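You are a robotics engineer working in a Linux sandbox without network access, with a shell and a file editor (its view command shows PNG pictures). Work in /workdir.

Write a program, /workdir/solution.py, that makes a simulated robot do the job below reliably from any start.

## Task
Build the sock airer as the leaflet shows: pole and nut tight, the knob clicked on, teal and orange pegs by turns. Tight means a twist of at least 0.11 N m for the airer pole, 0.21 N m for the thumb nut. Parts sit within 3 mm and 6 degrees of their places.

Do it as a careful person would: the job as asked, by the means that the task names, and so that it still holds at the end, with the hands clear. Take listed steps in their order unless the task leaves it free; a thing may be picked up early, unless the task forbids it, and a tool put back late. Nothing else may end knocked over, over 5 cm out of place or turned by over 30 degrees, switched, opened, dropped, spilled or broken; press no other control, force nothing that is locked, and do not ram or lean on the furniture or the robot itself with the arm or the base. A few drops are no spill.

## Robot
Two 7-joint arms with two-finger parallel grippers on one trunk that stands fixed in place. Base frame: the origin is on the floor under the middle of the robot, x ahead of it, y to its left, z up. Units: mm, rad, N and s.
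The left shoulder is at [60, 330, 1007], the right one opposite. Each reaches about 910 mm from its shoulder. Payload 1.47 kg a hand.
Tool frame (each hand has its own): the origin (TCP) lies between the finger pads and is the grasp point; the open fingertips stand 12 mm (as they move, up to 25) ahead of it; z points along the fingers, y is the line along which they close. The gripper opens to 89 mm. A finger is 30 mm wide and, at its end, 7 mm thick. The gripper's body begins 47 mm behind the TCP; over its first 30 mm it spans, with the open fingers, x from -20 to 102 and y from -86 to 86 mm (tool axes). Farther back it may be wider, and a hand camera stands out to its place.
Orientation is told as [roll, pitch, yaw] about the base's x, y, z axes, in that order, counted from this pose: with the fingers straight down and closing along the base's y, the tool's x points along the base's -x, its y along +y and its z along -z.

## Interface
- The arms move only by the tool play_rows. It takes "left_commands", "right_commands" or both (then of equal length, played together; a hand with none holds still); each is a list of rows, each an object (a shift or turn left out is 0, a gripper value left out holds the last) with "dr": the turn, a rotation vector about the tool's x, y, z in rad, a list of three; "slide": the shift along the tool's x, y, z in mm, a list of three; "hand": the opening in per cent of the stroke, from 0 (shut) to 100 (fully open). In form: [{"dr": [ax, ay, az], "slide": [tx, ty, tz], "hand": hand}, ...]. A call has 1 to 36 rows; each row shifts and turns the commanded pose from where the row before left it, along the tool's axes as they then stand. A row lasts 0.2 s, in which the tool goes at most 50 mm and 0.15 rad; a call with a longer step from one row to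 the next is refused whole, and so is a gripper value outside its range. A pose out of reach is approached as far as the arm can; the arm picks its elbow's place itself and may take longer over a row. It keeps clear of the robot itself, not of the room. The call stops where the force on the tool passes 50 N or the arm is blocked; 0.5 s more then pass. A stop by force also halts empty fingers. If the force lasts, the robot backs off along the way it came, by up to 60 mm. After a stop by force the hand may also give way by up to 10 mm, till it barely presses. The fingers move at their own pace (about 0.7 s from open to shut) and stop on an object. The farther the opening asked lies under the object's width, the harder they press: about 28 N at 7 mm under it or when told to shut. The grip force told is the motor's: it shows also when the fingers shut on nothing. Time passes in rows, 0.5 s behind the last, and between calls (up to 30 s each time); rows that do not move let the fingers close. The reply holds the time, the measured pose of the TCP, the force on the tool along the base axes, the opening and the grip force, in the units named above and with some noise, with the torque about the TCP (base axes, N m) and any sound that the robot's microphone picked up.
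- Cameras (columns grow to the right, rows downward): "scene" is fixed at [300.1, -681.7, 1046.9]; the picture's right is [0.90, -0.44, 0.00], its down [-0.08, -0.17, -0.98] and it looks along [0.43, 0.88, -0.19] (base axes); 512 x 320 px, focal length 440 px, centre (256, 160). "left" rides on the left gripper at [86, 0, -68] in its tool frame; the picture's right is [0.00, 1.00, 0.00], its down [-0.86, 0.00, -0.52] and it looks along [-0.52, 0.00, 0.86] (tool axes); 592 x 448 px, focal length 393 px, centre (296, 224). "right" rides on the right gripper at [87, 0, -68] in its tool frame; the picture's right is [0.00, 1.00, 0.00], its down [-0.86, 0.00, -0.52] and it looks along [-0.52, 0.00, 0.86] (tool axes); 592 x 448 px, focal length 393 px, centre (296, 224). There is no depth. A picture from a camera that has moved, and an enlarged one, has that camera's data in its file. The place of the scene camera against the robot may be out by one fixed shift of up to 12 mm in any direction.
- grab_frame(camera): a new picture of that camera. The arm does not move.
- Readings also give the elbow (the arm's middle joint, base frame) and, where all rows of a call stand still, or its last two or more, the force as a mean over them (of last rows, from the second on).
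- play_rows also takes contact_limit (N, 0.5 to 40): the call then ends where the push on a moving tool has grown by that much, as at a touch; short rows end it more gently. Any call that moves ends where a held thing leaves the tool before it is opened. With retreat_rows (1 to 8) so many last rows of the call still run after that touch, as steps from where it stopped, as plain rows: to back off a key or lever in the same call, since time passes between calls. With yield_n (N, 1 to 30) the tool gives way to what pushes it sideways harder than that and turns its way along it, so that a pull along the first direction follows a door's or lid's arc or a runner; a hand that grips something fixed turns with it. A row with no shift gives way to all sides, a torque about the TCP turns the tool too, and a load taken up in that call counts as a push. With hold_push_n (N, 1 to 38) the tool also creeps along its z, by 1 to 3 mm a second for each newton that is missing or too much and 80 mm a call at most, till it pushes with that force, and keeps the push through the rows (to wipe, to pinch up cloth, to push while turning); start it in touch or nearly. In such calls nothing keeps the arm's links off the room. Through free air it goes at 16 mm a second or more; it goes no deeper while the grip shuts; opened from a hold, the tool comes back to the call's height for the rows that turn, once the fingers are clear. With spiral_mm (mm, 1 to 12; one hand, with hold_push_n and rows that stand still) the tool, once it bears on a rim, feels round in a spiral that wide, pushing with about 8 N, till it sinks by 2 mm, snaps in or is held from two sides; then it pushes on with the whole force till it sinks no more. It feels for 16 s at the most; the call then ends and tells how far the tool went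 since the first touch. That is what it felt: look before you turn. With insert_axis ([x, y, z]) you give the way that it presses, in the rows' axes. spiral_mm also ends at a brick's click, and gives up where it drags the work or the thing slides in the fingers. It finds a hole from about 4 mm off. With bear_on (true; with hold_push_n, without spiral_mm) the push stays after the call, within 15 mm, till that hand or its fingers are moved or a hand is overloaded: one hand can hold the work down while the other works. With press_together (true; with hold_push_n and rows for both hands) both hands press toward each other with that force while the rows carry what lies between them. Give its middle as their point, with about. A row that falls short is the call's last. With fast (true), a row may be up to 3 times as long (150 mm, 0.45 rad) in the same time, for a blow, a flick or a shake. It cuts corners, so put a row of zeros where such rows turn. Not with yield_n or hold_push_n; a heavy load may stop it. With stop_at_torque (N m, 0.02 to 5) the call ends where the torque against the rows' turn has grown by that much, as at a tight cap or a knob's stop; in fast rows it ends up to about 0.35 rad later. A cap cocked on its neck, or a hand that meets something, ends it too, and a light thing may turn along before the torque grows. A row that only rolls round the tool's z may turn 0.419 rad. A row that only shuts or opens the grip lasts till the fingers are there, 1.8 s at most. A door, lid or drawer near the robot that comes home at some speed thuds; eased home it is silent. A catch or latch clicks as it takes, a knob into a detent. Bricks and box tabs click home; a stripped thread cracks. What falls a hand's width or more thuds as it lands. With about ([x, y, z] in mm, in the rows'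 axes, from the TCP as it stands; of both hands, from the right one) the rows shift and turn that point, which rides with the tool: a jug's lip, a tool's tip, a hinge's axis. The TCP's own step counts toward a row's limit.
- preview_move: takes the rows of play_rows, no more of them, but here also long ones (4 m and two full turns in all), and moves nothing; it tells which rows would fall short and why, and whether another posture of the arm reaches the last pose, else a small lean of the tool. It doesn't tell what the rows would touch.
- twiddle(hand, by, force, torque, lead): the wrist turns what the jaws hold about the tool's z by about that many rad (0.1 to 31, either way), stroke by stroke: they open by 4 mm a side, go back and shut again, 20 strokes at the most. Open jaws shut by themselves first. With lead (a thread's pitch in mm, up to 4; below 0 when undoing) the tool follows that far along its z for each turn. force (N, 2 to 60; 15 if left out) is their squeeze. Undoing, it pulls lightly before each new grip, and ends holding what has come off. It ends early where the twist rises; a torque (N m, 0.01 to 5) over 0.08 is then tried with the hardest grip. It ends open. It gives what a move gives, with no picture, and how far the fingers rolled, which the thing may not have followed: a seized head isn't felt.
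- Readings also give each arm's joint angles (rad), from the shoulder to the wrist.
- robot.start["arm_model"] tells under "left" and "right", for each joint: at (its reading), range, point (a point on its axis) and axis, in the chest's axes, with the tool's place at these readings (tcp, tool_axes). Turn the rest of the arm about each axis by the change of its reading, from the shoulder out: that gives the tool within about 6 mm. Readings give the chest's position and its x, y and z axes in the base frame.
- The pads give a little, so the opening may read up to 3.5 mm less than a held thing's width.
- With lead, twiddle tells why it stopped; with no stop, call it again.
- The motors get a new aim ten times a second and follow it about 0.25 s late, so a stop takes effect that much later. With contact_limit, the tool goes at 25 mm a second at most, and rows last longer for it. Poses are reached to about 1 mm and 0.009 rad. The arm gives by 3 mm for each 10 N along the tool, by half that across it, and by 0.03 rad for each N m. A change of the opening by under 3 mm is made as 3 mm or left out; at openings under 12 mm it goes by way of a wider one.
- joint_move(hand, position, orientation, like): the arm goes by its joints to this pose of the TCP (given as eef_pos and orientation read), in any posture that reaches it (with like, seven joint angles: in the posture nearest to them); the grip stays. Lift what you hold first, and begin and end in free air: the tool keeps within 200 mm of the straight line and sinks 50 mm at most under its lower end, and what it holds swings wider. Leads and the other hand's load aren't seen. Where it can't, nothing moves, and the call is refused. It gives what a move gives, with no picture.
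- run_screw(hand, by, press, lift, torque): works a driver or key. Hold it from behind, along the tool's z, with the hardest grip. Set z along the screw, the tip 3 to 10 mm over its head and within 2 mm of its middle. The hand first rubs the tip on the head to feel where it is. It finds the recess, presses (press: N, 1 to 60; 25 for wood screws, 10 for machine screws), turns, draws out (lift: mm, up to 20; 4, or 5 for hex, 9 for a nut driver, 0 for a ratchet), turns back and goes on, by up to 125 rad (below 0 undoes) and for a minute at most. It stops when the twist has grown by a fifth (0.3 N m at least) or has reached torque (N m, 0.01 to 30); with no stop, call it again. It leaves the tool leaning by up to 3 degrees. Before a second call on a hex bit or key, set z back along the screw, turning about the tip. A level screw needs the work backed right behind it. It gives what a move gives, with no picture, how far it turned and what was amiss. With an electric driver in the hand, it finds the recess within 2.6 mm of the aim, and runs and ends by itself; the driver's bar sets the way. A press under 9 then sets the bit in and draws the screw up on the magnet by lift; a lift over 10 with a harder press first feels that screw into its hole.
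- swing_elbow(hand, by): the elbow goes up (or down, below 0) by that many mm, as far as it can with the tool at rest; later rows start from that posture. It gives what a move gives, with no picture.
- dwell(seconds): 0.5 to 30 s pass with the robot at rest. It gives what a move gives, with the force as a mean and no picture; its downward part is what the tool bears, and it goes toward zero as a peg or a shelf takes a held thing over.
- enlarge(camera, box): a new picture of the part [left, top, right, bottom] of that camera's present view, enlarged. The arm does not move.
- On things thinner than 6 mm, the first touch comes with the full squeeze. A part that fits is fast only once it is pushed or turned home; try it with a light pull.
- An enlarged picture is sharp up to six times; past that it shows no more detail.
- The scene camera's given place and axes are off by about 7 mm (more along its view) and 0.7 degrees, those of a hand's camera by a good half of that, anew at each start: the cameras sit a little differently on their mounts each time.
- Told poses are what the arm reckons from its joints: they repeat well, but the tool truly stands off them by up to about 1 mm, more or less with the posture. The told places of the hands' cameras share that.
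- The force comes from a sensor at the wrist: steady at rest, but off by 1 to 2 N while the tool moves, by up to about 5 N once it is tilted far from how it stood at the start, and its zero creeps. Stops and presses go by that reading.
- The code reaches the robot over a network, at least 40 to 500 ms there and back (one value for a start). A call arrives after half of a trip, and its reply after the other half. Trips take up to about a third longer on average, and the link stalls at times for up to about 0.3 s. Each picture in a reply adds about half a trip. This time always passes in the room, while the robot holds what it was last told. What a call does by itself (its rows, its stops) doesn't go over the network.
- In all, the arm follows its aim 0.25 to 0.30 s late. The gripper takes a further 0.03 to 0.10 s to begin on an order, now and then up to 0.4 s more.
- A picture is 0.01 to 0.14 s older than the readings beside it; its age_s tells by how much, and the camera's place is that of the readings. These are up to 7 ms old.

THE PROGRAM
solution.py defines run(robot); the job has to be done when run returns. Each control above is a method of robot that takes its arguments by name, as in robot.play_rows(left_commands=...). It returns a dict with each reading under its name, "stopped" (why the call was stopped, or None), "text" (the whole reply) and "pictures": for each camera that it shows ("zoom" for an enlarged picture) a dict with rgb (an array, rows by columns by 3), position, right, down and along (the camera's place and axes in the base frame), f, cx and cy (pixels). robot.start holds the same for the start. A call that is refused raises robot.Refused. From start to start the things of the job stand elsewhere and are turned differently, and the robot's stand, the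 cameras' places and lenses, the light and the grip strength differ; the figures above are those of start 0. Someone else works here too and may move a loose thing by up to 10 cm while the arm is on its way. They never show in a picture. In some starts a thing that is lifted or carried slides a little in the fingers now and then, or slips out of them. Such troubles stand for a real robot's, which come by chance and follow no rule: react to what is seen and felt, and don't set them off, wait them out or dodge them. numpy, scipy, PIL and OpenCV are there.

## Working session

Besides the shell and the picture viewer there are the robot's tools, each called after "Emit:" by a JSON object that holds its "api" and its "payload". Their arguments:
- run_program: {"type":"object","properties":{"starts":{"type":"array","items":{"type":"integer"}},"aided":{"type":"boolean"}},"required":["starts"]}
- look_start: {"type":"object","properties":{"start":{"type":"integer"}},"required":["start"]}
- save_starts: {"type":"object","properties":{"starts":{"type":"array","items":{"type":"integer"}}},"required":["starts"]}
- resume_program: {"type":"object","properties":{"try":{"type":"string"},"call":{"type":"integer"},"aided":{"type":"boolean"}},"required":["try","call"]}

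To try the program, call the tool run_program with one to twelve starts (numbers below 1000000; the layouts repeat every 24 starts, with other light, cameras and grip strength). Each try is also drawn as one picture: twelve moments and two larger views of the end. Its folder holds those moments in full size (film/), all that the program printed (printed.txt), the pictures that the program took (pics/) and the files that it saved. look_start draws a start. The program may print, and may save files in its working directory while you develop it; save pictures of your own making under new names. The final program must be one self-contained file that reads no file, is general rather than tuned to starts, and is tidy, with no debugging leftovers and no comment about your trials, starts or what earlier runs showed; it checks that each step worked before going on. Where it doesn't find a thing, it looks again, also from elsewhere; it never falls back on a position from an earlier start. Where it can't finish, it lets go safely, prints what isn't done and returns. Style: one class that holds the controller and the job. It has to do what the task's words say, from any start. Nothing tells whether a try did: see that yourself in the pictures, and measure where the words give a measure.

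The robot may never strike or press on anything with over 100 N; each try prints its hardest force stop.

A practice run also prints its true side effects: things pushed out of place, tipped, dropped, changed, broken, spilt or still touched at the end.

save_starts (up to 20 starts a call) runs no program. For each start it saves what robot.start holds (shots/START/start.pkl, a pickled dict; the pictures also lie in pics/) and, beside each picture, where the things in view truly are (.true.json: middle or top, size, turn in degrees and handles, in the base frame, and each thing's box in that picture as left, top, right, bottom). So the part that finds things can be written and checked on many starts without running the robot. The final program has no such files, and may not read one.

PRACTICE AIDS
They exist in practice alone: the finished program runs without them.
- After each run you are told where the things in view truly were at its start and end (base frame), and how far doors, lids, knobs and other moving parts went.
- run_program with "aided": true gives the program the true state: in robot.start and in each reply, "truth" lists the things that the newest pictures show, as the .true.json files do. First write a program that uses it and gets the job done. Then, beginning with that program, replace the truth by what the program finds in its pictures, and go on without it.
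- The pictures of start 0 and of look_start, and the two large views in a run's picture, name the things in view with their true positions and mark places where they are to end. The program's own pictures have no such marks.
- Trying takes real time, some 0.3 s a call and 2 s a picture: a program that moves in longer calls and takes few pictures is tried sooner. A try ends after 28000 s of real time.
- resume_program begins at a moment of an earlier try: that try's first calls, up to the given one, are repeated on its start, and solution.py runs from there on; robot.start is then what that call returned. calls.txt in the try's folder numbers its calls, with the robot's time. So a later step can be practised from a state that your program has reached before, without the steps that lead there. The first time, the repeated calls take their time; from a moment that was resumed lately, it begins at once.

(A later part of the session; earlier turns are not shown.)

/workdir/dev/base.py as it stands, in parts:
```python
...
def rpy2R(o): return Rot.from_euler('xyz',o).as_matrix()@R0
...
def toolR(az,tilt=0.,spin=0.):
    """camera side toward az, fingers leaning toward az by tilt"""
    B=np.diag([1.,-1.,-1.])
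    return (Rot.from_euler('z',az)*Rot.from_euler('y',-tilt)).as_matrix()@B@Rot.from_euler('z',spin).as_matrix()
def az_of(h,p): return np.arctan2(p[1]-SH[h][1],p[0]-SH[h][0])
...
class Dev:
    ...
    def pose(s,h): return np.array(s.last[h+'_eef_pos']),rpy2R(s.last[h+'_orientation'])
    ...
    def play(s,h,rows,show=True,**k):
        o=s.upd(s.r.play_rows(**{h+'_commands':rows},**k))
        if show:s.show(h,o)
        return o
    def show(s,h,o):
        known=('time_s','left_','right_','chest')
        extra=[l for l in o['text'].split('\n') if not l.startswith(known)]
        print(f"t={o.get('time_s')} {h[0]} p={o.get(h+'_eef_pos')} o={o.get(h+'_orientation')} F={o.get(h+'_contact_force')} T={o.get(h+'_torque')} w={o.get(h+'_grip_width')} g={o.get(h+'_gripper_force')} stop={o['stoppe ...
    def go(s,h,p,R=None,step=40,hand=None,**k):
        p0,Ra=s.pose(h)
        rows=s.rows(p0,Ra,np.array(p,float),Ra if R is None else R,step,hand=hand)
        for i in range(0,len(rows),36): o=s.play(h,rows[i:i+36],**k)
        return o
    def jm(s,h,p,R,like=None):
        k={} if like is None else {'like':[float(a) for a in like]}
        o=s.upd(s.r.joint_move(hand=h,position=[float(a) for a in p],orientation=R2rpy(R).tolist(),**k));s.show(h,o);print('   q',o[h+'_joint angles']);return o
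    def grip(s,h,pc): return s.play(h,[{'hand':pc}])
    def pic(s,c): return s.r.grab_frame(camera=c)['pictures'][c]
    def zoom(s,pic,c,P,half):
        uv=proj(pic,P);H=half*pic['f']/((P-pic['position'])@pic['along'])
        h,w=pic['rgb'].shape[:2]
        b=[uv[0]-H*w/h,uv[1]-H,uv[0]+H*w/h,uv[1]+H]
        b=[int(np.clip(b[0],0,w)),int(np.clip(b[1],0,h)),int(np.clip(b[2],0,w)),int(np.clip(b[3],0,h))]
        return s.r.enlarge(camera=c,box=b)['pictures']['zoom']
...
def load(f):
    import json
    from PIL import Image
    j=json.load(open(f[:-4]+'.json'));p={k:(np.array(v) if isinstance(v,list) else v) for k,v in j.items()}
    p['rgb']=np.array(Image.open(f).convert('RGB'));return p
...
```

View /tmp/a.png

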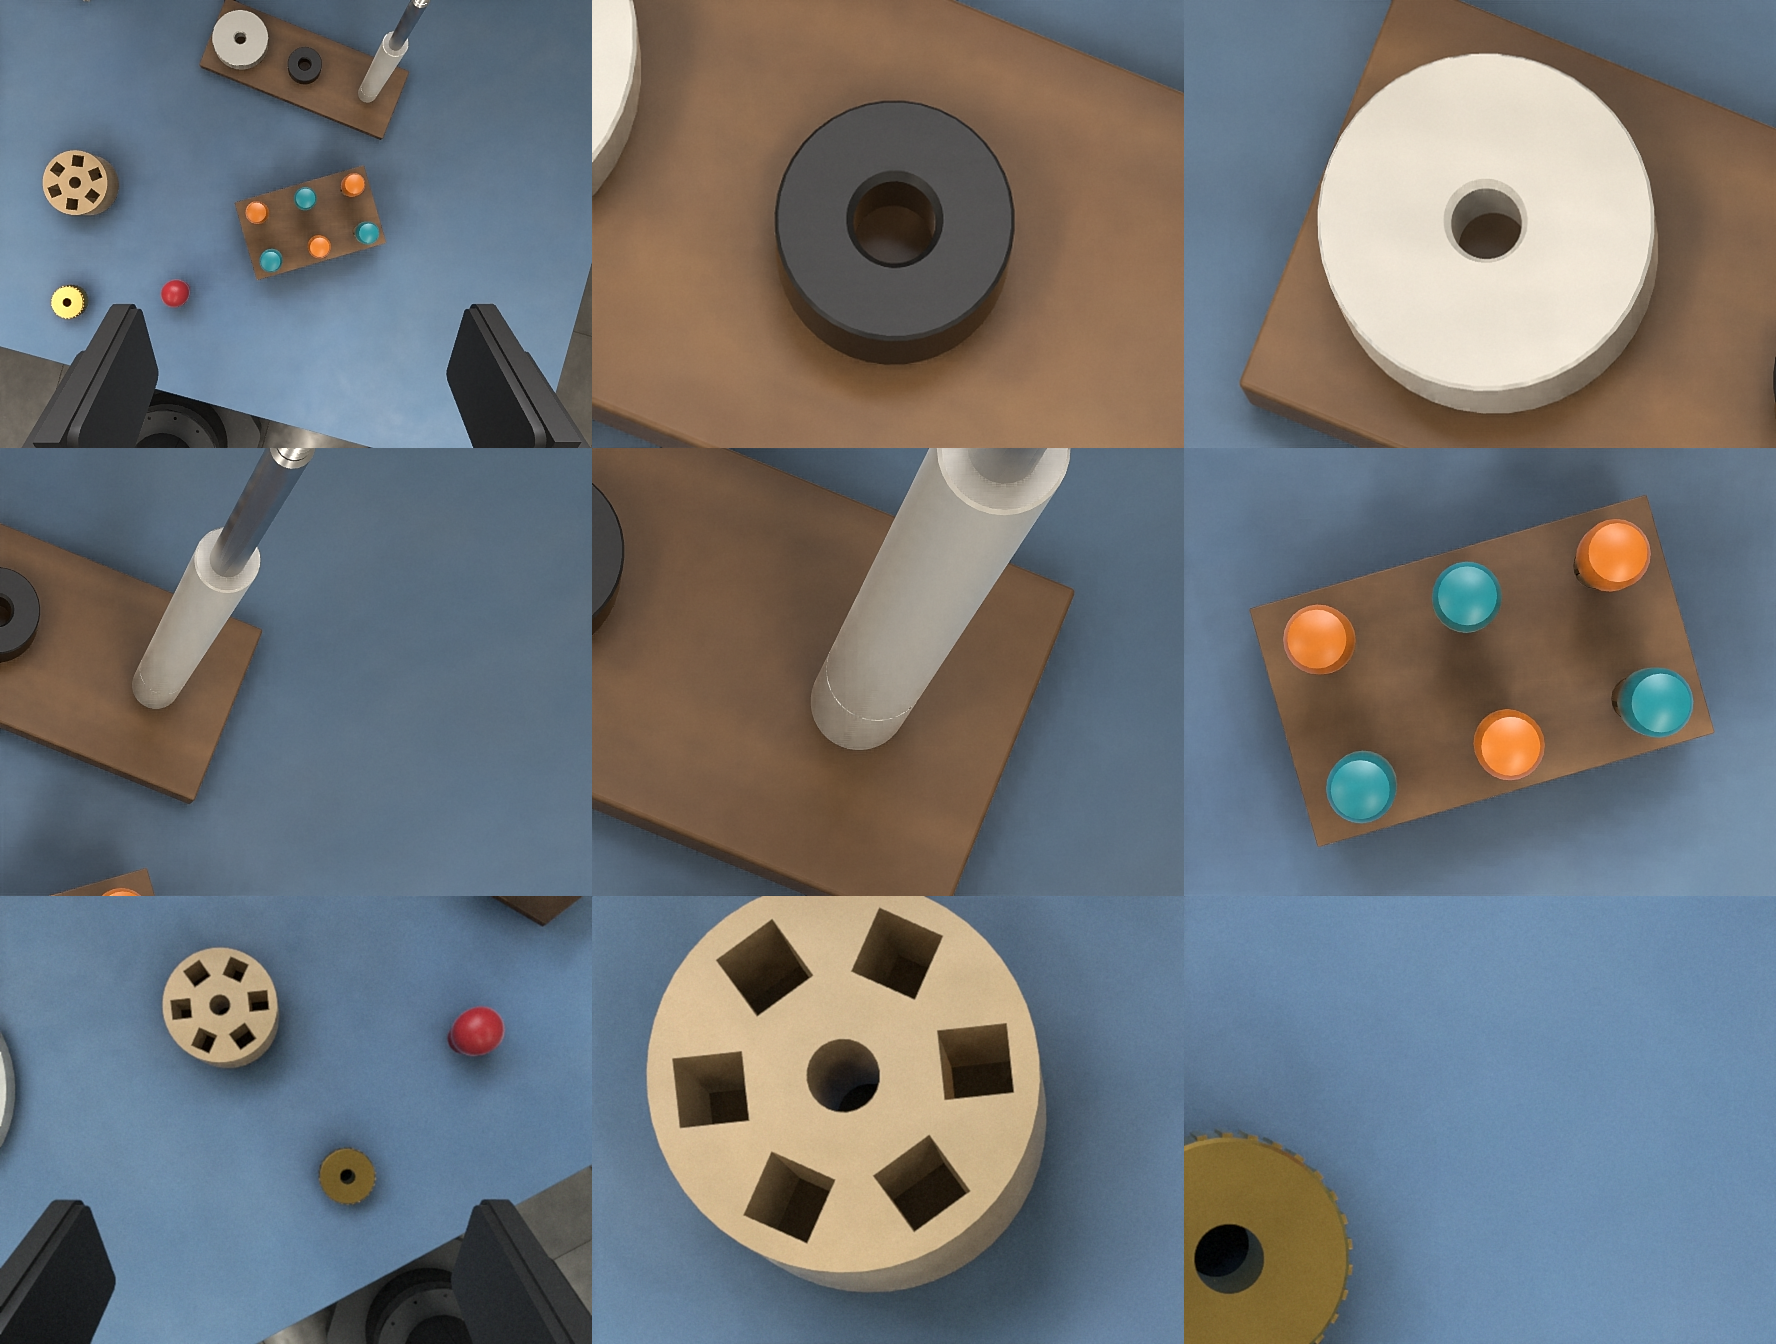

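View /tmp/b.png

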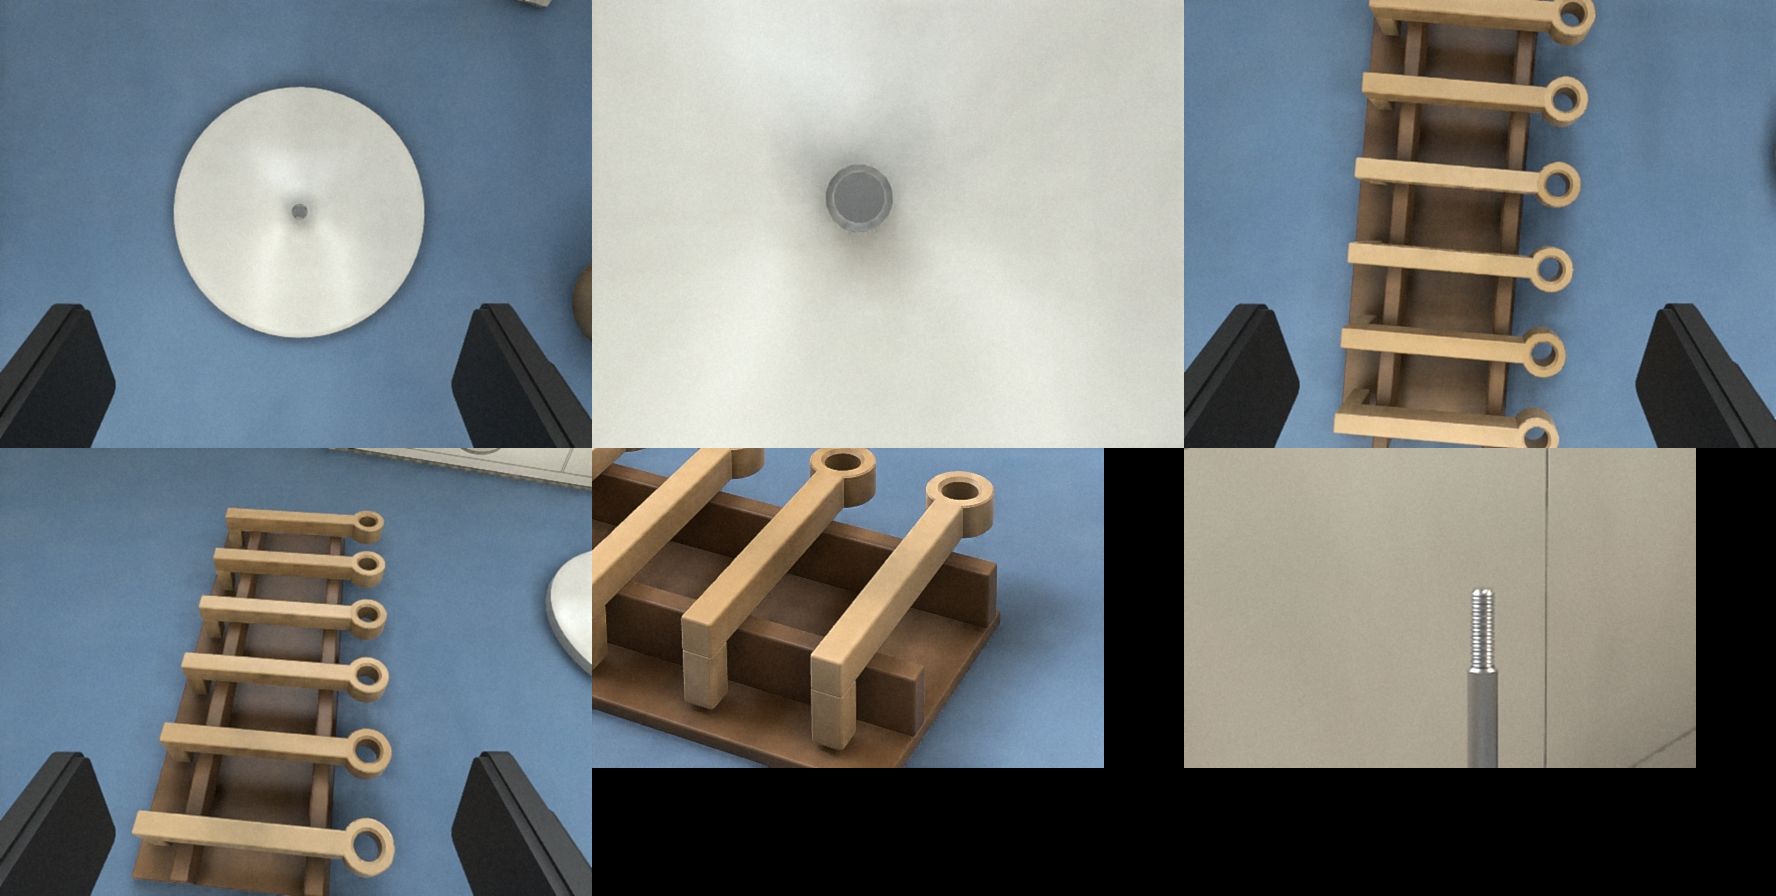

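```bash
cd /workdir; cat > /tmp/o.py <<'E'
import sys;sys.path.insert(0,'/workdir/dev')
from base import *
import cv2
from PIL import Image
np.set_printoptions(precision=3,suppress=True,linewidth=200)
ims=[]
for s in range(0,24):
    d=pickle.load(open(f'/workdir/shots/{s}/start.pkl','rb'))
    o=f'{s} '
    for h in ('left','right'):
        p=d['pictures'][h];R=rpy2R(d[h+'_orientation'])
        o+=f"{(R.T@(p['position']-d[h+'_eef_pos'])).round(1)} {R.T@p['along']} f={p['f']} {p['rgb'].shape[:2]} | "
    print(o, d['pictures']['scene']['f'])
    if s<12:
        im=d['pictures']['left']['rgb'].copy();ims.append(cv2.resize(im,(444,336),interpolation=cv2.INTER_AREA))
Image.fromarray(np.vstack([np.hstack(ims[i*4:i*4+4]) for i in range(3)])).save('/tmp/a.png')
E
python3 /tmp/o.py; cat runs/004_start4/pics/008_right.json runs/004_start4/pics/010_zoom.json runs/004_start4/pics/017_left.json
```

```text
0 [ 87.   -0.6 -67.8] [-0.517 -0.002  0.856] f=393.1 (448, 592) | [ 86.7  -0.4 -68.3] [-0.518 -0.     0.855] f=393.1 (448, 592) |  439.6
1 [ 86.8  -1.1 -67.9] [-0.516 -0.     0.856] f=393.1 (448, 592) | [ 86.7  -0.7 -68.4] [-0.516 -0.     0.857] f=393.1 (448, 592) |  439.6
2 [ 87.2  -0.8 -67.8] [-0.517  0.001  0.856] f=393.1 (448, 592) | [ 86.7  -0.7 -68.5] [-0.516  0.     0.856] f=393.1 (448, 592) |  426.1
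3 [ 86.5  -0.5 -67.6] [-0.518  0.     0.855] f=393.1 (448, 592) | [ 86.5  -0.5 -68.6] [-0.518 -0.     0.855] f=393.1 (448, 592) |  429.7
4 [ 86.9  -0.8 -67.9] [-0.517  0.002  0.856] f=393.1 (448, 592) | [ 86.3  -0.6 -68.2] [-0.518  0.001  0.856] f=393.1 (448, 592) |  425.9
5 [ 87.   -0.9 -68. ] [-0.519 -0.001  0.855] f=393.1 (448, 592) | [ 86.6  -0.2 -68.3] [-0.519 -0.002  0.855] f=393.1 (448, 592) |  439.6
6 [ 86.7  -0.6 -67.9] [-0.516 -0.001  0.856] f=393.1 (448, 592) | [ 86.6  -0.6 -68.6] [-0.516  0.001  0.856] f=393.1 (448, 592) |  439.6
7 [ 86.8  -0.6 -68.2] [-0.518  0.001  0.855] f=393.1 (448, 592) | [ 86.8  -0.8 -68.5] [-0.519  0.001  0.855] f=393.1 (448, 592) |  439.6
8 [ 87.1  -0.4 -67.9] [-0.519 -0.001  0.855] f=393.1 (448, 592) | [ 86.7  -0.6 -68.8] [-0.518  0.001  0.855] f=393.1 (448, 592) |  401.2
9 [ 86.8  -0.9 -68. ] [-0.517  0.001  0.856] f=393.1 (448, 592) | [ 86.7  -0.3 -68.6] [-0.517 -0.     0.856] f=393.1 (448, 592) |  439.6
10 [ 84.2  -0.6 -63.7] [-0.516  0.001  0.857] f=393.1 (448, 592) | [ 86.5  -0.6 -68.8] [-0.516  0.001  0.857] f=393.1 (448, 592) |  439.6
11 [ 87.   -0.4 -68.2] [-0.517  0.     0.856] f=393.1 (448, 592) | [ 86.7  -0.4 -68.2] [-0.517  0.     0.856] f=393.1 (448, 592) |  439.6
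12 [ 87.   -0.9 -67.7] [-0.518 -0.     0.856] f=393.1 (448, 592) | [ 86.7  -0.5 -68.4] [-0.518 -0.     0.855] f=393.1 (448, 592) |  439.3
13 [ 87.   -0.9 -67.8] [-0.518  0.     0.856] f=393.1 (448, 592) | [ 86.5  -0.7 -68.8] [-0.517  0.002  0.856] f=393.1 (448, 592) |  439.6
14 [ 87.   -0.7 -68. ] [-0.517 -0.001  0.856] f=393.1 (448, 592) | [ 86.7  -0.4 -68.6] [-0.518 -0.001  0.856] f=393.1 (448, 592) |  439.6
15 [ 87.1  -0.8 -68.2] [-0.518 -0.     0.856] f=393.1 (448, 592) | [ 86.6  -0.6 -68.7] [-0.518 -0.     0.855] f=393.1 (448, 592) |  439.6
16 [ 87.2  -0.6 -67.9] [-0.517  0.     0.856] f=393.1 (448, 592) | [ 86.7  -0.4 -68.6] [-0.517 -0.001  0.856] f=393.1 (448, 592) |  414.0
17 [ 86.9  -0.8 -68.4] [-0.517  0.001  0.856] f=393.1 (448, 592) | [ 86.5  -1.  -68.2] [-0.518  0.002  0.855] f=393.1 (448, 592) |  439.6
18 [ 86.8  -0.9 -68.4] [-0.517 -0.001  0.856] f=393.1 (448, 592) | [ 86.5  -0.6 -68.3] [-0.517 -0.003  0.856] f=393.1 (448, 592) |  439.6
19 [ 87.   -0.3 -67.7] [-0.517 -0.001  0.856] f=393.1 (448, 592) | [ 86.6  -0.3 -68.3] [-0.517 -0.     0.856] f=393.1 (448, 592) |  420.1
20 [ 87.2  -0.9 -67.8] [-0.517  0.001  0.856] f=393.1 (448, 592) | [ 86.3  -0.4 -68.5] [-0.516  0.     0.857] f=393.1 (448, 592) |  439.6
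21 [ 86.8  -0.6 -67.8] [-0.516  0.001  0.856] f=393.1 (448, 592) | [ 86.6  -0.6 -68.5] [-0.516  0.001  0.857] f=393.1 (448, 592) |  418.7
22 [ 87.2  -0.6 -68. ] [-0.517 -0.001  0.856] f=393.1 (448, 592) | [ 86.5  -0.5 -68.5] [-0.516 -0.     0.856] f=393.1 (448, 592) |  439.6
23 [ 86.8  -0.9 -67.9] [-0.518  0.001  0.855] f=393.1 (448, 592) | [ 86.7  -0.4 -68.7] [-0.519 -0.     0.855] f=393.1 (448, 592) |  439.6
{"position": [677.3, -158.5, 1123.0], "right": [0.266, -0.964, 0.002], "down": [-0.964, -0.266, 0.0015], "along": [-0.0009, -0.0023, -1.0], "f": 393.1, "cx": 296.0, "cy": 224.0, "age_s": 0.1}{"position": [677.4, -158.7, 1123.0], "right": [0.2665, -0.9638, 0.0024], "down": [-0.9638, -0.2665, 0.0021], "along": [-0.0014, -0.0028, -1.0], "f": 2751.7, "cx": 240.0, "cy": 1344.0, "age_s": 0.099}{"position": [595.1, 41.9, 982.4], "right": [-0.4716, -0.8817, 0.0015], "down": [-0.8817, 0.4716, 0.0046], "along": [-0.0047, 0.0009, -1.0], "f": 393.1, "cx": 296.0, "cy": 224.0, "age_s": 0.102}
```

View /tmp/a.png

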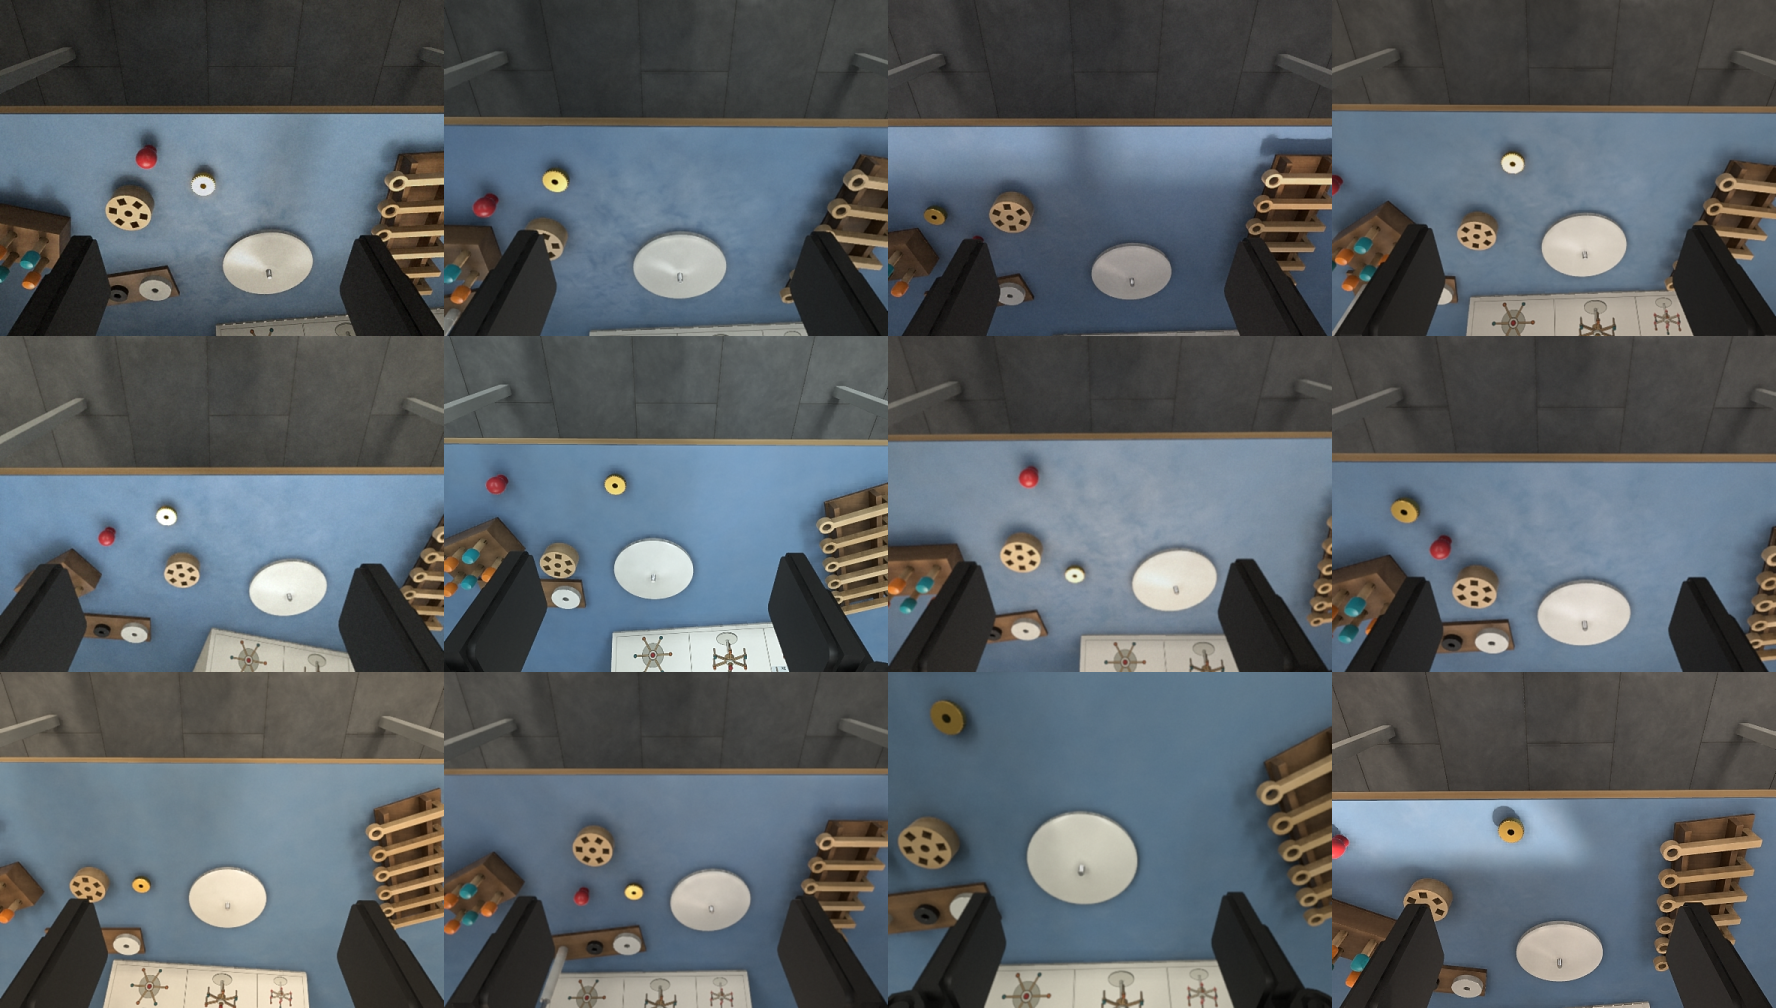

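```bash
cd /workdir; cat > solution.py <<'E'
import sys;sys.path.insert(0,'/workdir/dev')
from base import *
def run(robot):
    d=Dev(robot)
    T={t['name']:np.array(t['centre']) for t in robot.start['truth']}
    hub=T['airer hub']+[0,0,12];foot=T['airer foot']
    log={}
    for h in ('right','left'):
        az=az_of(h,hub);L=[]
        first=True
        for tilt,spin,dist,side in ((.5,0,110,0),(.5,1.6,110,0),(.5,-1.6,110,0),(.5,0,240,0),(.5,0,200,70),(.5,0,200,-70),(.9,0,130,0),(.25,0,130,0)):
            R=toolR(az,tilt,spin);p=hub-R[:,2]*dist+R[:,1]*side
            if tilt<.3:p-=R[:,0]*40
            if first:d.jm(h,p,R,like=[.3,0,0,1.5,0,1.2,0]);first=False
            else:
                p0,Ra=d.pose(h)
                if abs(spin+1.6)<.01: d.go(h,p,toolR(az,tilt,0))
                d.go(h,p,R)
            o=robot.dwell(seconds=.5)
            r=d.pic(h);z=d.zoom(r,h,hub,42)
            L.append((r,z,{k:v for k,v in o.items() if k!='pictures'}))
        log[h]=L
        if h=='right': d.go(h,[520,-250,1000],toolR(0,.3))
    pickle.dump(log,open('cal.pkl','wb'))
    h='left'
    R=toolR(az_of(h,foot),0)
    d.go(h,[foot[0],foot[1],830],R,hand=40)
    d.go(h,[foot[0],foot[1],790],R)
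    d.play(h,[{'slide':[0,0,1.5]}]*30,contact_limit=4)
    d.play(h,[{'slide':[0,0,-6]}])
    d.grip(h,0)
    d.pic(h)
    d.show(h,robot.dwell(seconds=1))
    d.play(h,[{'slide':[0,0,-2]}]*5)
    d.show(h,robot.dwell(seconds=1))
    p,_=d.pose(h)
    d.go(h,[590,200,p[2]],step=15)
    d.play(h,[{'slide':[0,0,1]}]*15,contact_limit=8)
    d.grip(h,50)
    d.play(h,[{'slide':[0,0,-30]}]*5)
    s=d.pic('scene')
    d.zoom(s,'scene',np.array([590,200,760.]),30)
E
```

```text
(no output)
```

Emit:
{"api": "run_program", "payload": {"starts": [4], "aided": true}}

```text
start 4: the program ran to its end; ended at 103 s after 82 calls; force stops 0; side effects: none; picture: runs/005_start4/film.png
truly, at the start (base frame, mm): airer foot middle [714.0, 235.0, 756.0], turned -98.0 degrees; bearing bush middle [824.0, -127.0, 753.0], turned -96.0 degrees; airer hub middle [660.0, 46.0, 752.0], turned -112.0 degrees; airer arm middle [574.0, 493.0, 762.0], turned -95.0 degrees; dolly peg middle [644.0, -147.0, 781.0], turned -58.0 degrees; airer arm middle [616.0, 489.0, 762.0], turned -95.0 degrees; dolly peg middle [665.0, -181.0, 781.0], turned -58.0 degrees; airer arm middle [657.0, 485.0, 762.0], turned -95.0 degrees; dolly peg middle [686.0, -215.0, 781.0], turned -58.0 degrees; airer arm middle [699.0, 481.0, 762.0], turned -95.0 degrees; dolly peg middle [678.0, -126.0, 781.0], turned -58.0 degrees; airer arm middle [741.0, 478.0, 762.0], turned -95.0 degrees; dolly peg middle [699.0, -160.0, 781.0], turned -58.0 degrees; airer arm middle [783.0, 474.0, 762.0], turned -95.0 degrees; dolly peg middle [720.0, -194.0, 781.0], turned -58.0 degrees; clamp disc middle [831.0, -62.0, 753.0], turned -96.0 degrees
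truly, at the end (base frame, mm): airer foot middle [591.0, 199.0, 756.0], turned -98.0 degrees; bearing bush middle [824.0, -127.0, 753.0], turned -96.0 degrees; airer hub middle [660.0, 46.0, 752.0], turned -112.0 degrees; airer arm middle [574.0, 493.0, 762.0], turned -95.0 degrees; dolly peg middle [644.0, -147.0, 781.0], turned -58.0 degrees; airer arm middle [616.0, 489.0, 762.0], turned -95.0 degrees; dolly peg middle [665.0, -181.0, 781.0], turned -58.0 degrees; airer arm middle [657.0, 485.0, 762.0], turned -95.0 degrees; airer arm middle [699.0, 481.0, 762.0], turned -95.0 degrees; dolly peg middle [678.0, -126.0, 781.0], turned -58.0 degrees; airer arm middle [741.0, 478.0, 762.0], turned -95.0 degrees; dolly peg middle [699.0, -160.0, 781.0], turned -58.0 degrees; airer arm middle [783.0, 474.0, 762.0], turned -95.0 degrees; dolly peg middle [720.0, -194.0, 781.0], turned -58.0 degrees; clamp disc middle [831.0, -62.0, 753.0], turned -96.0 degrees; airer pole middle [817.0, -192.0, 841.0], turned -96.0 degrees
nts allow a turn about the tool's z of: [3.316, -3.491]"] []
t=85.0 l p=[714.4, 235.5, 781.9] o=[0.0, 0.003, 2.998] F=[-0.3, 0.0, -0.3] T=[0.0, 0.0, -0.01] w=35.6 g=0.0 stop=stopped in row 9 (left hand): the force on the tool changed by as much as was asked; the commanded pose now lies on the row's line, as far along as the tool got ["left joints allow a turn about the tool's z of: [3.316, -3.491]", "stopped in row 9 (left hand): the force on the tool changed by as much as was asked; the commanded pose now lies on the row's line, as far along as the tool got"] []
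t=86.0 l p=[714.2, 235.9, 788.4] o=[0.0, 0.005, 2.998] F=[-0.2, 0.2, -0.8] T=[-0.03, -0.03, -0.01] w=35.6 g=0.1 stop=None ["left joints allow a turn about the tool's z of: [3.316, -3.491]"] []
t=87.3 l p=[714.2, 235.1, 787.6] o=[0.0, 0.003, 2.998] F=[-0.7, -2.1, -0.7] T=[-0.02, -0.08, -0.02] w=7.6 g=27.8 stop=None ["left joints allow a turn about the tool's z of: [3.316, -3.491]"] []
t=89.3 l p=[714.2, 235.1, 787.6] o=[0.002, 0.003, 2.998] F=[-0.7, -2.7, -0.4] T=[-0.03, -0.04, -0.01] w=7.6 g=27.7 stop=None [] []
t=91.1 l p=[713.7, 236.5, 792.3] o=[0.0, 0.002, 3.0] F=[-0.3, 0.3, -13.4] T=[-0.04, -0.03, -0.01] w=7.6 g=27.9 stop=None ["left joints allow a turn about the tool's z of: [3.316, -3.491]"] []
t=92.8 l p=[714.3, 235.3, 797.1] o=[0.0, 0.003, 2.998] F=[-0.3, -0.2, -13.2] T=[0.03, -0.03, -0.01] w=7.6 g=28.0 stop=None [] []
t=95.4 l p=[591.2, 199.7, 797.7] o=[0.003, -0.002, 3.0] F=[-0.2, 0.1, -12.6] T=[0.02, -0.03, -0.01] w=7.6 g=27.5 stop=None ["left joints allow a turn about the tool's z of: [3.84, -3.665]"] []
t=99.0 l p=[591.3, 198.7, 787.5] o=[0.003, -0.002, 3.0] F=[0.1, -0.3, -12.0] T=[0.03, -0.06, -0.01] w=7.6 g=28.8 stop=stopped in row 15 (left hand): the force on the tool changed by as much as was asked; the commanded pose now lies on the row's line, as far along as the tool got ["left joints allow a turn about the tool's z of: [3.84, -3.665]", "stopped in row 15 (left hand): the force on the tool changed by as much as was asked; the commanded pose now lies on the row's line, as far along as the tool got"] []
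t=100.4 l p=[591.5, 198.3, 787.4] o=[0.003, 0.004, 3.0] F=[-0.4, -0.2, -0.1] T=[0.04, -0.06, 0.0] w=44.4 g=0.1 stop=None ["left joints allow a turn about the tool's z of: [3.84, -3.665]"] []
t=102.2 l p=[591.2, 198.6, 938.3] o=[0.003, 0.006, 3.0] F=[-0.1, -0.5, -0.7] T=[0.07, -0.01, 0.0] w=44.4 g=0.0 stop=None ["left joints allow a turn about the tool's z of: [2.967, -3.665]"] []
```

```bash
cd /workdir
cat > /tmp/o.py <<'E'
import sys;sys.path.insert(0,'/workdir/dev')
from base import *
import cv2
from PIL import Image
L=pickle.load(open('/workdir/runs/005_start4/cal.pkl','rb'))
ims=[cv2.resize(z['rgb'],(370,280),interpolation=cv2.INTER_AREA) for h in L for r,z,o in L[h]]
Image.fromarray(np.vstack([np.hstack(ims[i*4:i*4+4]) for i in range(4)])).save('/tmp/a.png')
np.set_printoptions(precision=4,suppress=True,linewidth=200)
for h in L:
  for r,z,o in L[h]:
    R=rpy2R(o[h+'_orientation'])
    for p in (r,z):
        M=np.array([p['right'],p['down'],p['along']]).T
        print((R.T@(p['position']-o[h+'_eef_pos'])).round(1),Rot.from_matrix(R.T@M).as_rotvec(),round(p['f']),end=' | ')
    print()
E
python3 /tmp/o.py
```

```text
[ 86.3  -0.5 -68.5] [-0.4239 -0.4254  1.5287] 393 | [ 86.3  -0.5 -68.5] [-0.4239 -0.4254  1.5287] 1054 | 
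[ 86.4  -0.9 -68.7] [-0.4265 -0.426   1.5275] 393 | [ 86.5  -0.9 -68.7] [-0.4266 -0.426   1.5275] 1048 | 
[ 86.8  -0.4 -68.5] [-0.4266 -0.4258  1.5282] 393 | [ 86.8  -0.4 -68.5] [-0.4266 -0.4257  1.5282] 1053 | 
[ 86.5  -0.8 -68.4] [-0.4254 -0.4256  1.5272] 393 | [ 86.5  -0.8 -68.4] [-0.4253 -0.4256  1.5271] 1646 | 
[ 86.4  -0.4 -68.5] [-0.4228 -0.4257  1.5277] 393 | [ 86.4  -0.4 -68.5] [-0.4228 -0.4257  1.5276] 1464 | 
[ 86.4  -0.4 -68.9] [-0.4229 -0.426   1.5275] 393 | [ 86.4  -0.4 -68.9] [-0.4229 -0.426   1.5275] 1468 | 
[ 86.5  -0.3 -68.5] [-0.423  -0.4266  1.5274] 393 | [ 86.5  -0.3 -68.5] [-0.4231 -0.4265  1.5275] 1144 | 
[ 86.6  -0.4 -68.5] [-0.4241 -0.4249  1.5274] 393 | [ 86.6  -0.4 -68.5] [-0.4241 -0.4249  1.5274] 1030 | 
[ 87.   -0.8 -68.1] [-0.4243 -0.4259  1.5293] 393 | [ 86.9  -0.8 -68. ] [-0.4244 -0.4259  1.5293] 1053 | 
[ 87.2  -0.4 -67.7] [-0.4276 -0.4269  1.5284] 393 | [ 87.3  -0.4 -67.7] [-0.4275 -0.4269  1.5284] 1053 | 
[ 86.8  -0.9 -67.9] [-0.4246 -0.4248  1.5287] 393 | [ 86.8  -0.9 -67.9] [-0.4245 -0.4248  1.5287] 1048 | 
[ 87.   -0.7 -67.6] [-0.4241 -0.4268  1.5276] 393 | [ 87.   -0.7 -67.6] [-0.4242 -0.4267  1.5276] 1646 | 
[ 87.1  -0.9 -68.1] [-0.4244 -0.4262  1.5294] 393 | [ 87.1  -0.9 -68.1] [-0.4244 -0.4263  1.5294] 1454 | 
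[ 87.1  -0.6 -68.1] [-0.4258 -0.4269  1.5289] 393 | [ 87.1  -0.6 -68.1] [-0.4258 -0.4269  1.5289] 1464 | 
[ 87.   -1.  -68.2] [-0.4254 -0.4246  1.5301] 393 | [ 86.9  -1.1 -68.2] [-0.4254 -0.4247  1.5301] 1136 | 
[ 86.8  -0.7 -68.1] [-0.4257 -0.4256  1.5279] 393 | [ 86.8  -0.7 -68.1] [-0.4257 -0.4257  1.5279] 1030 | 
```

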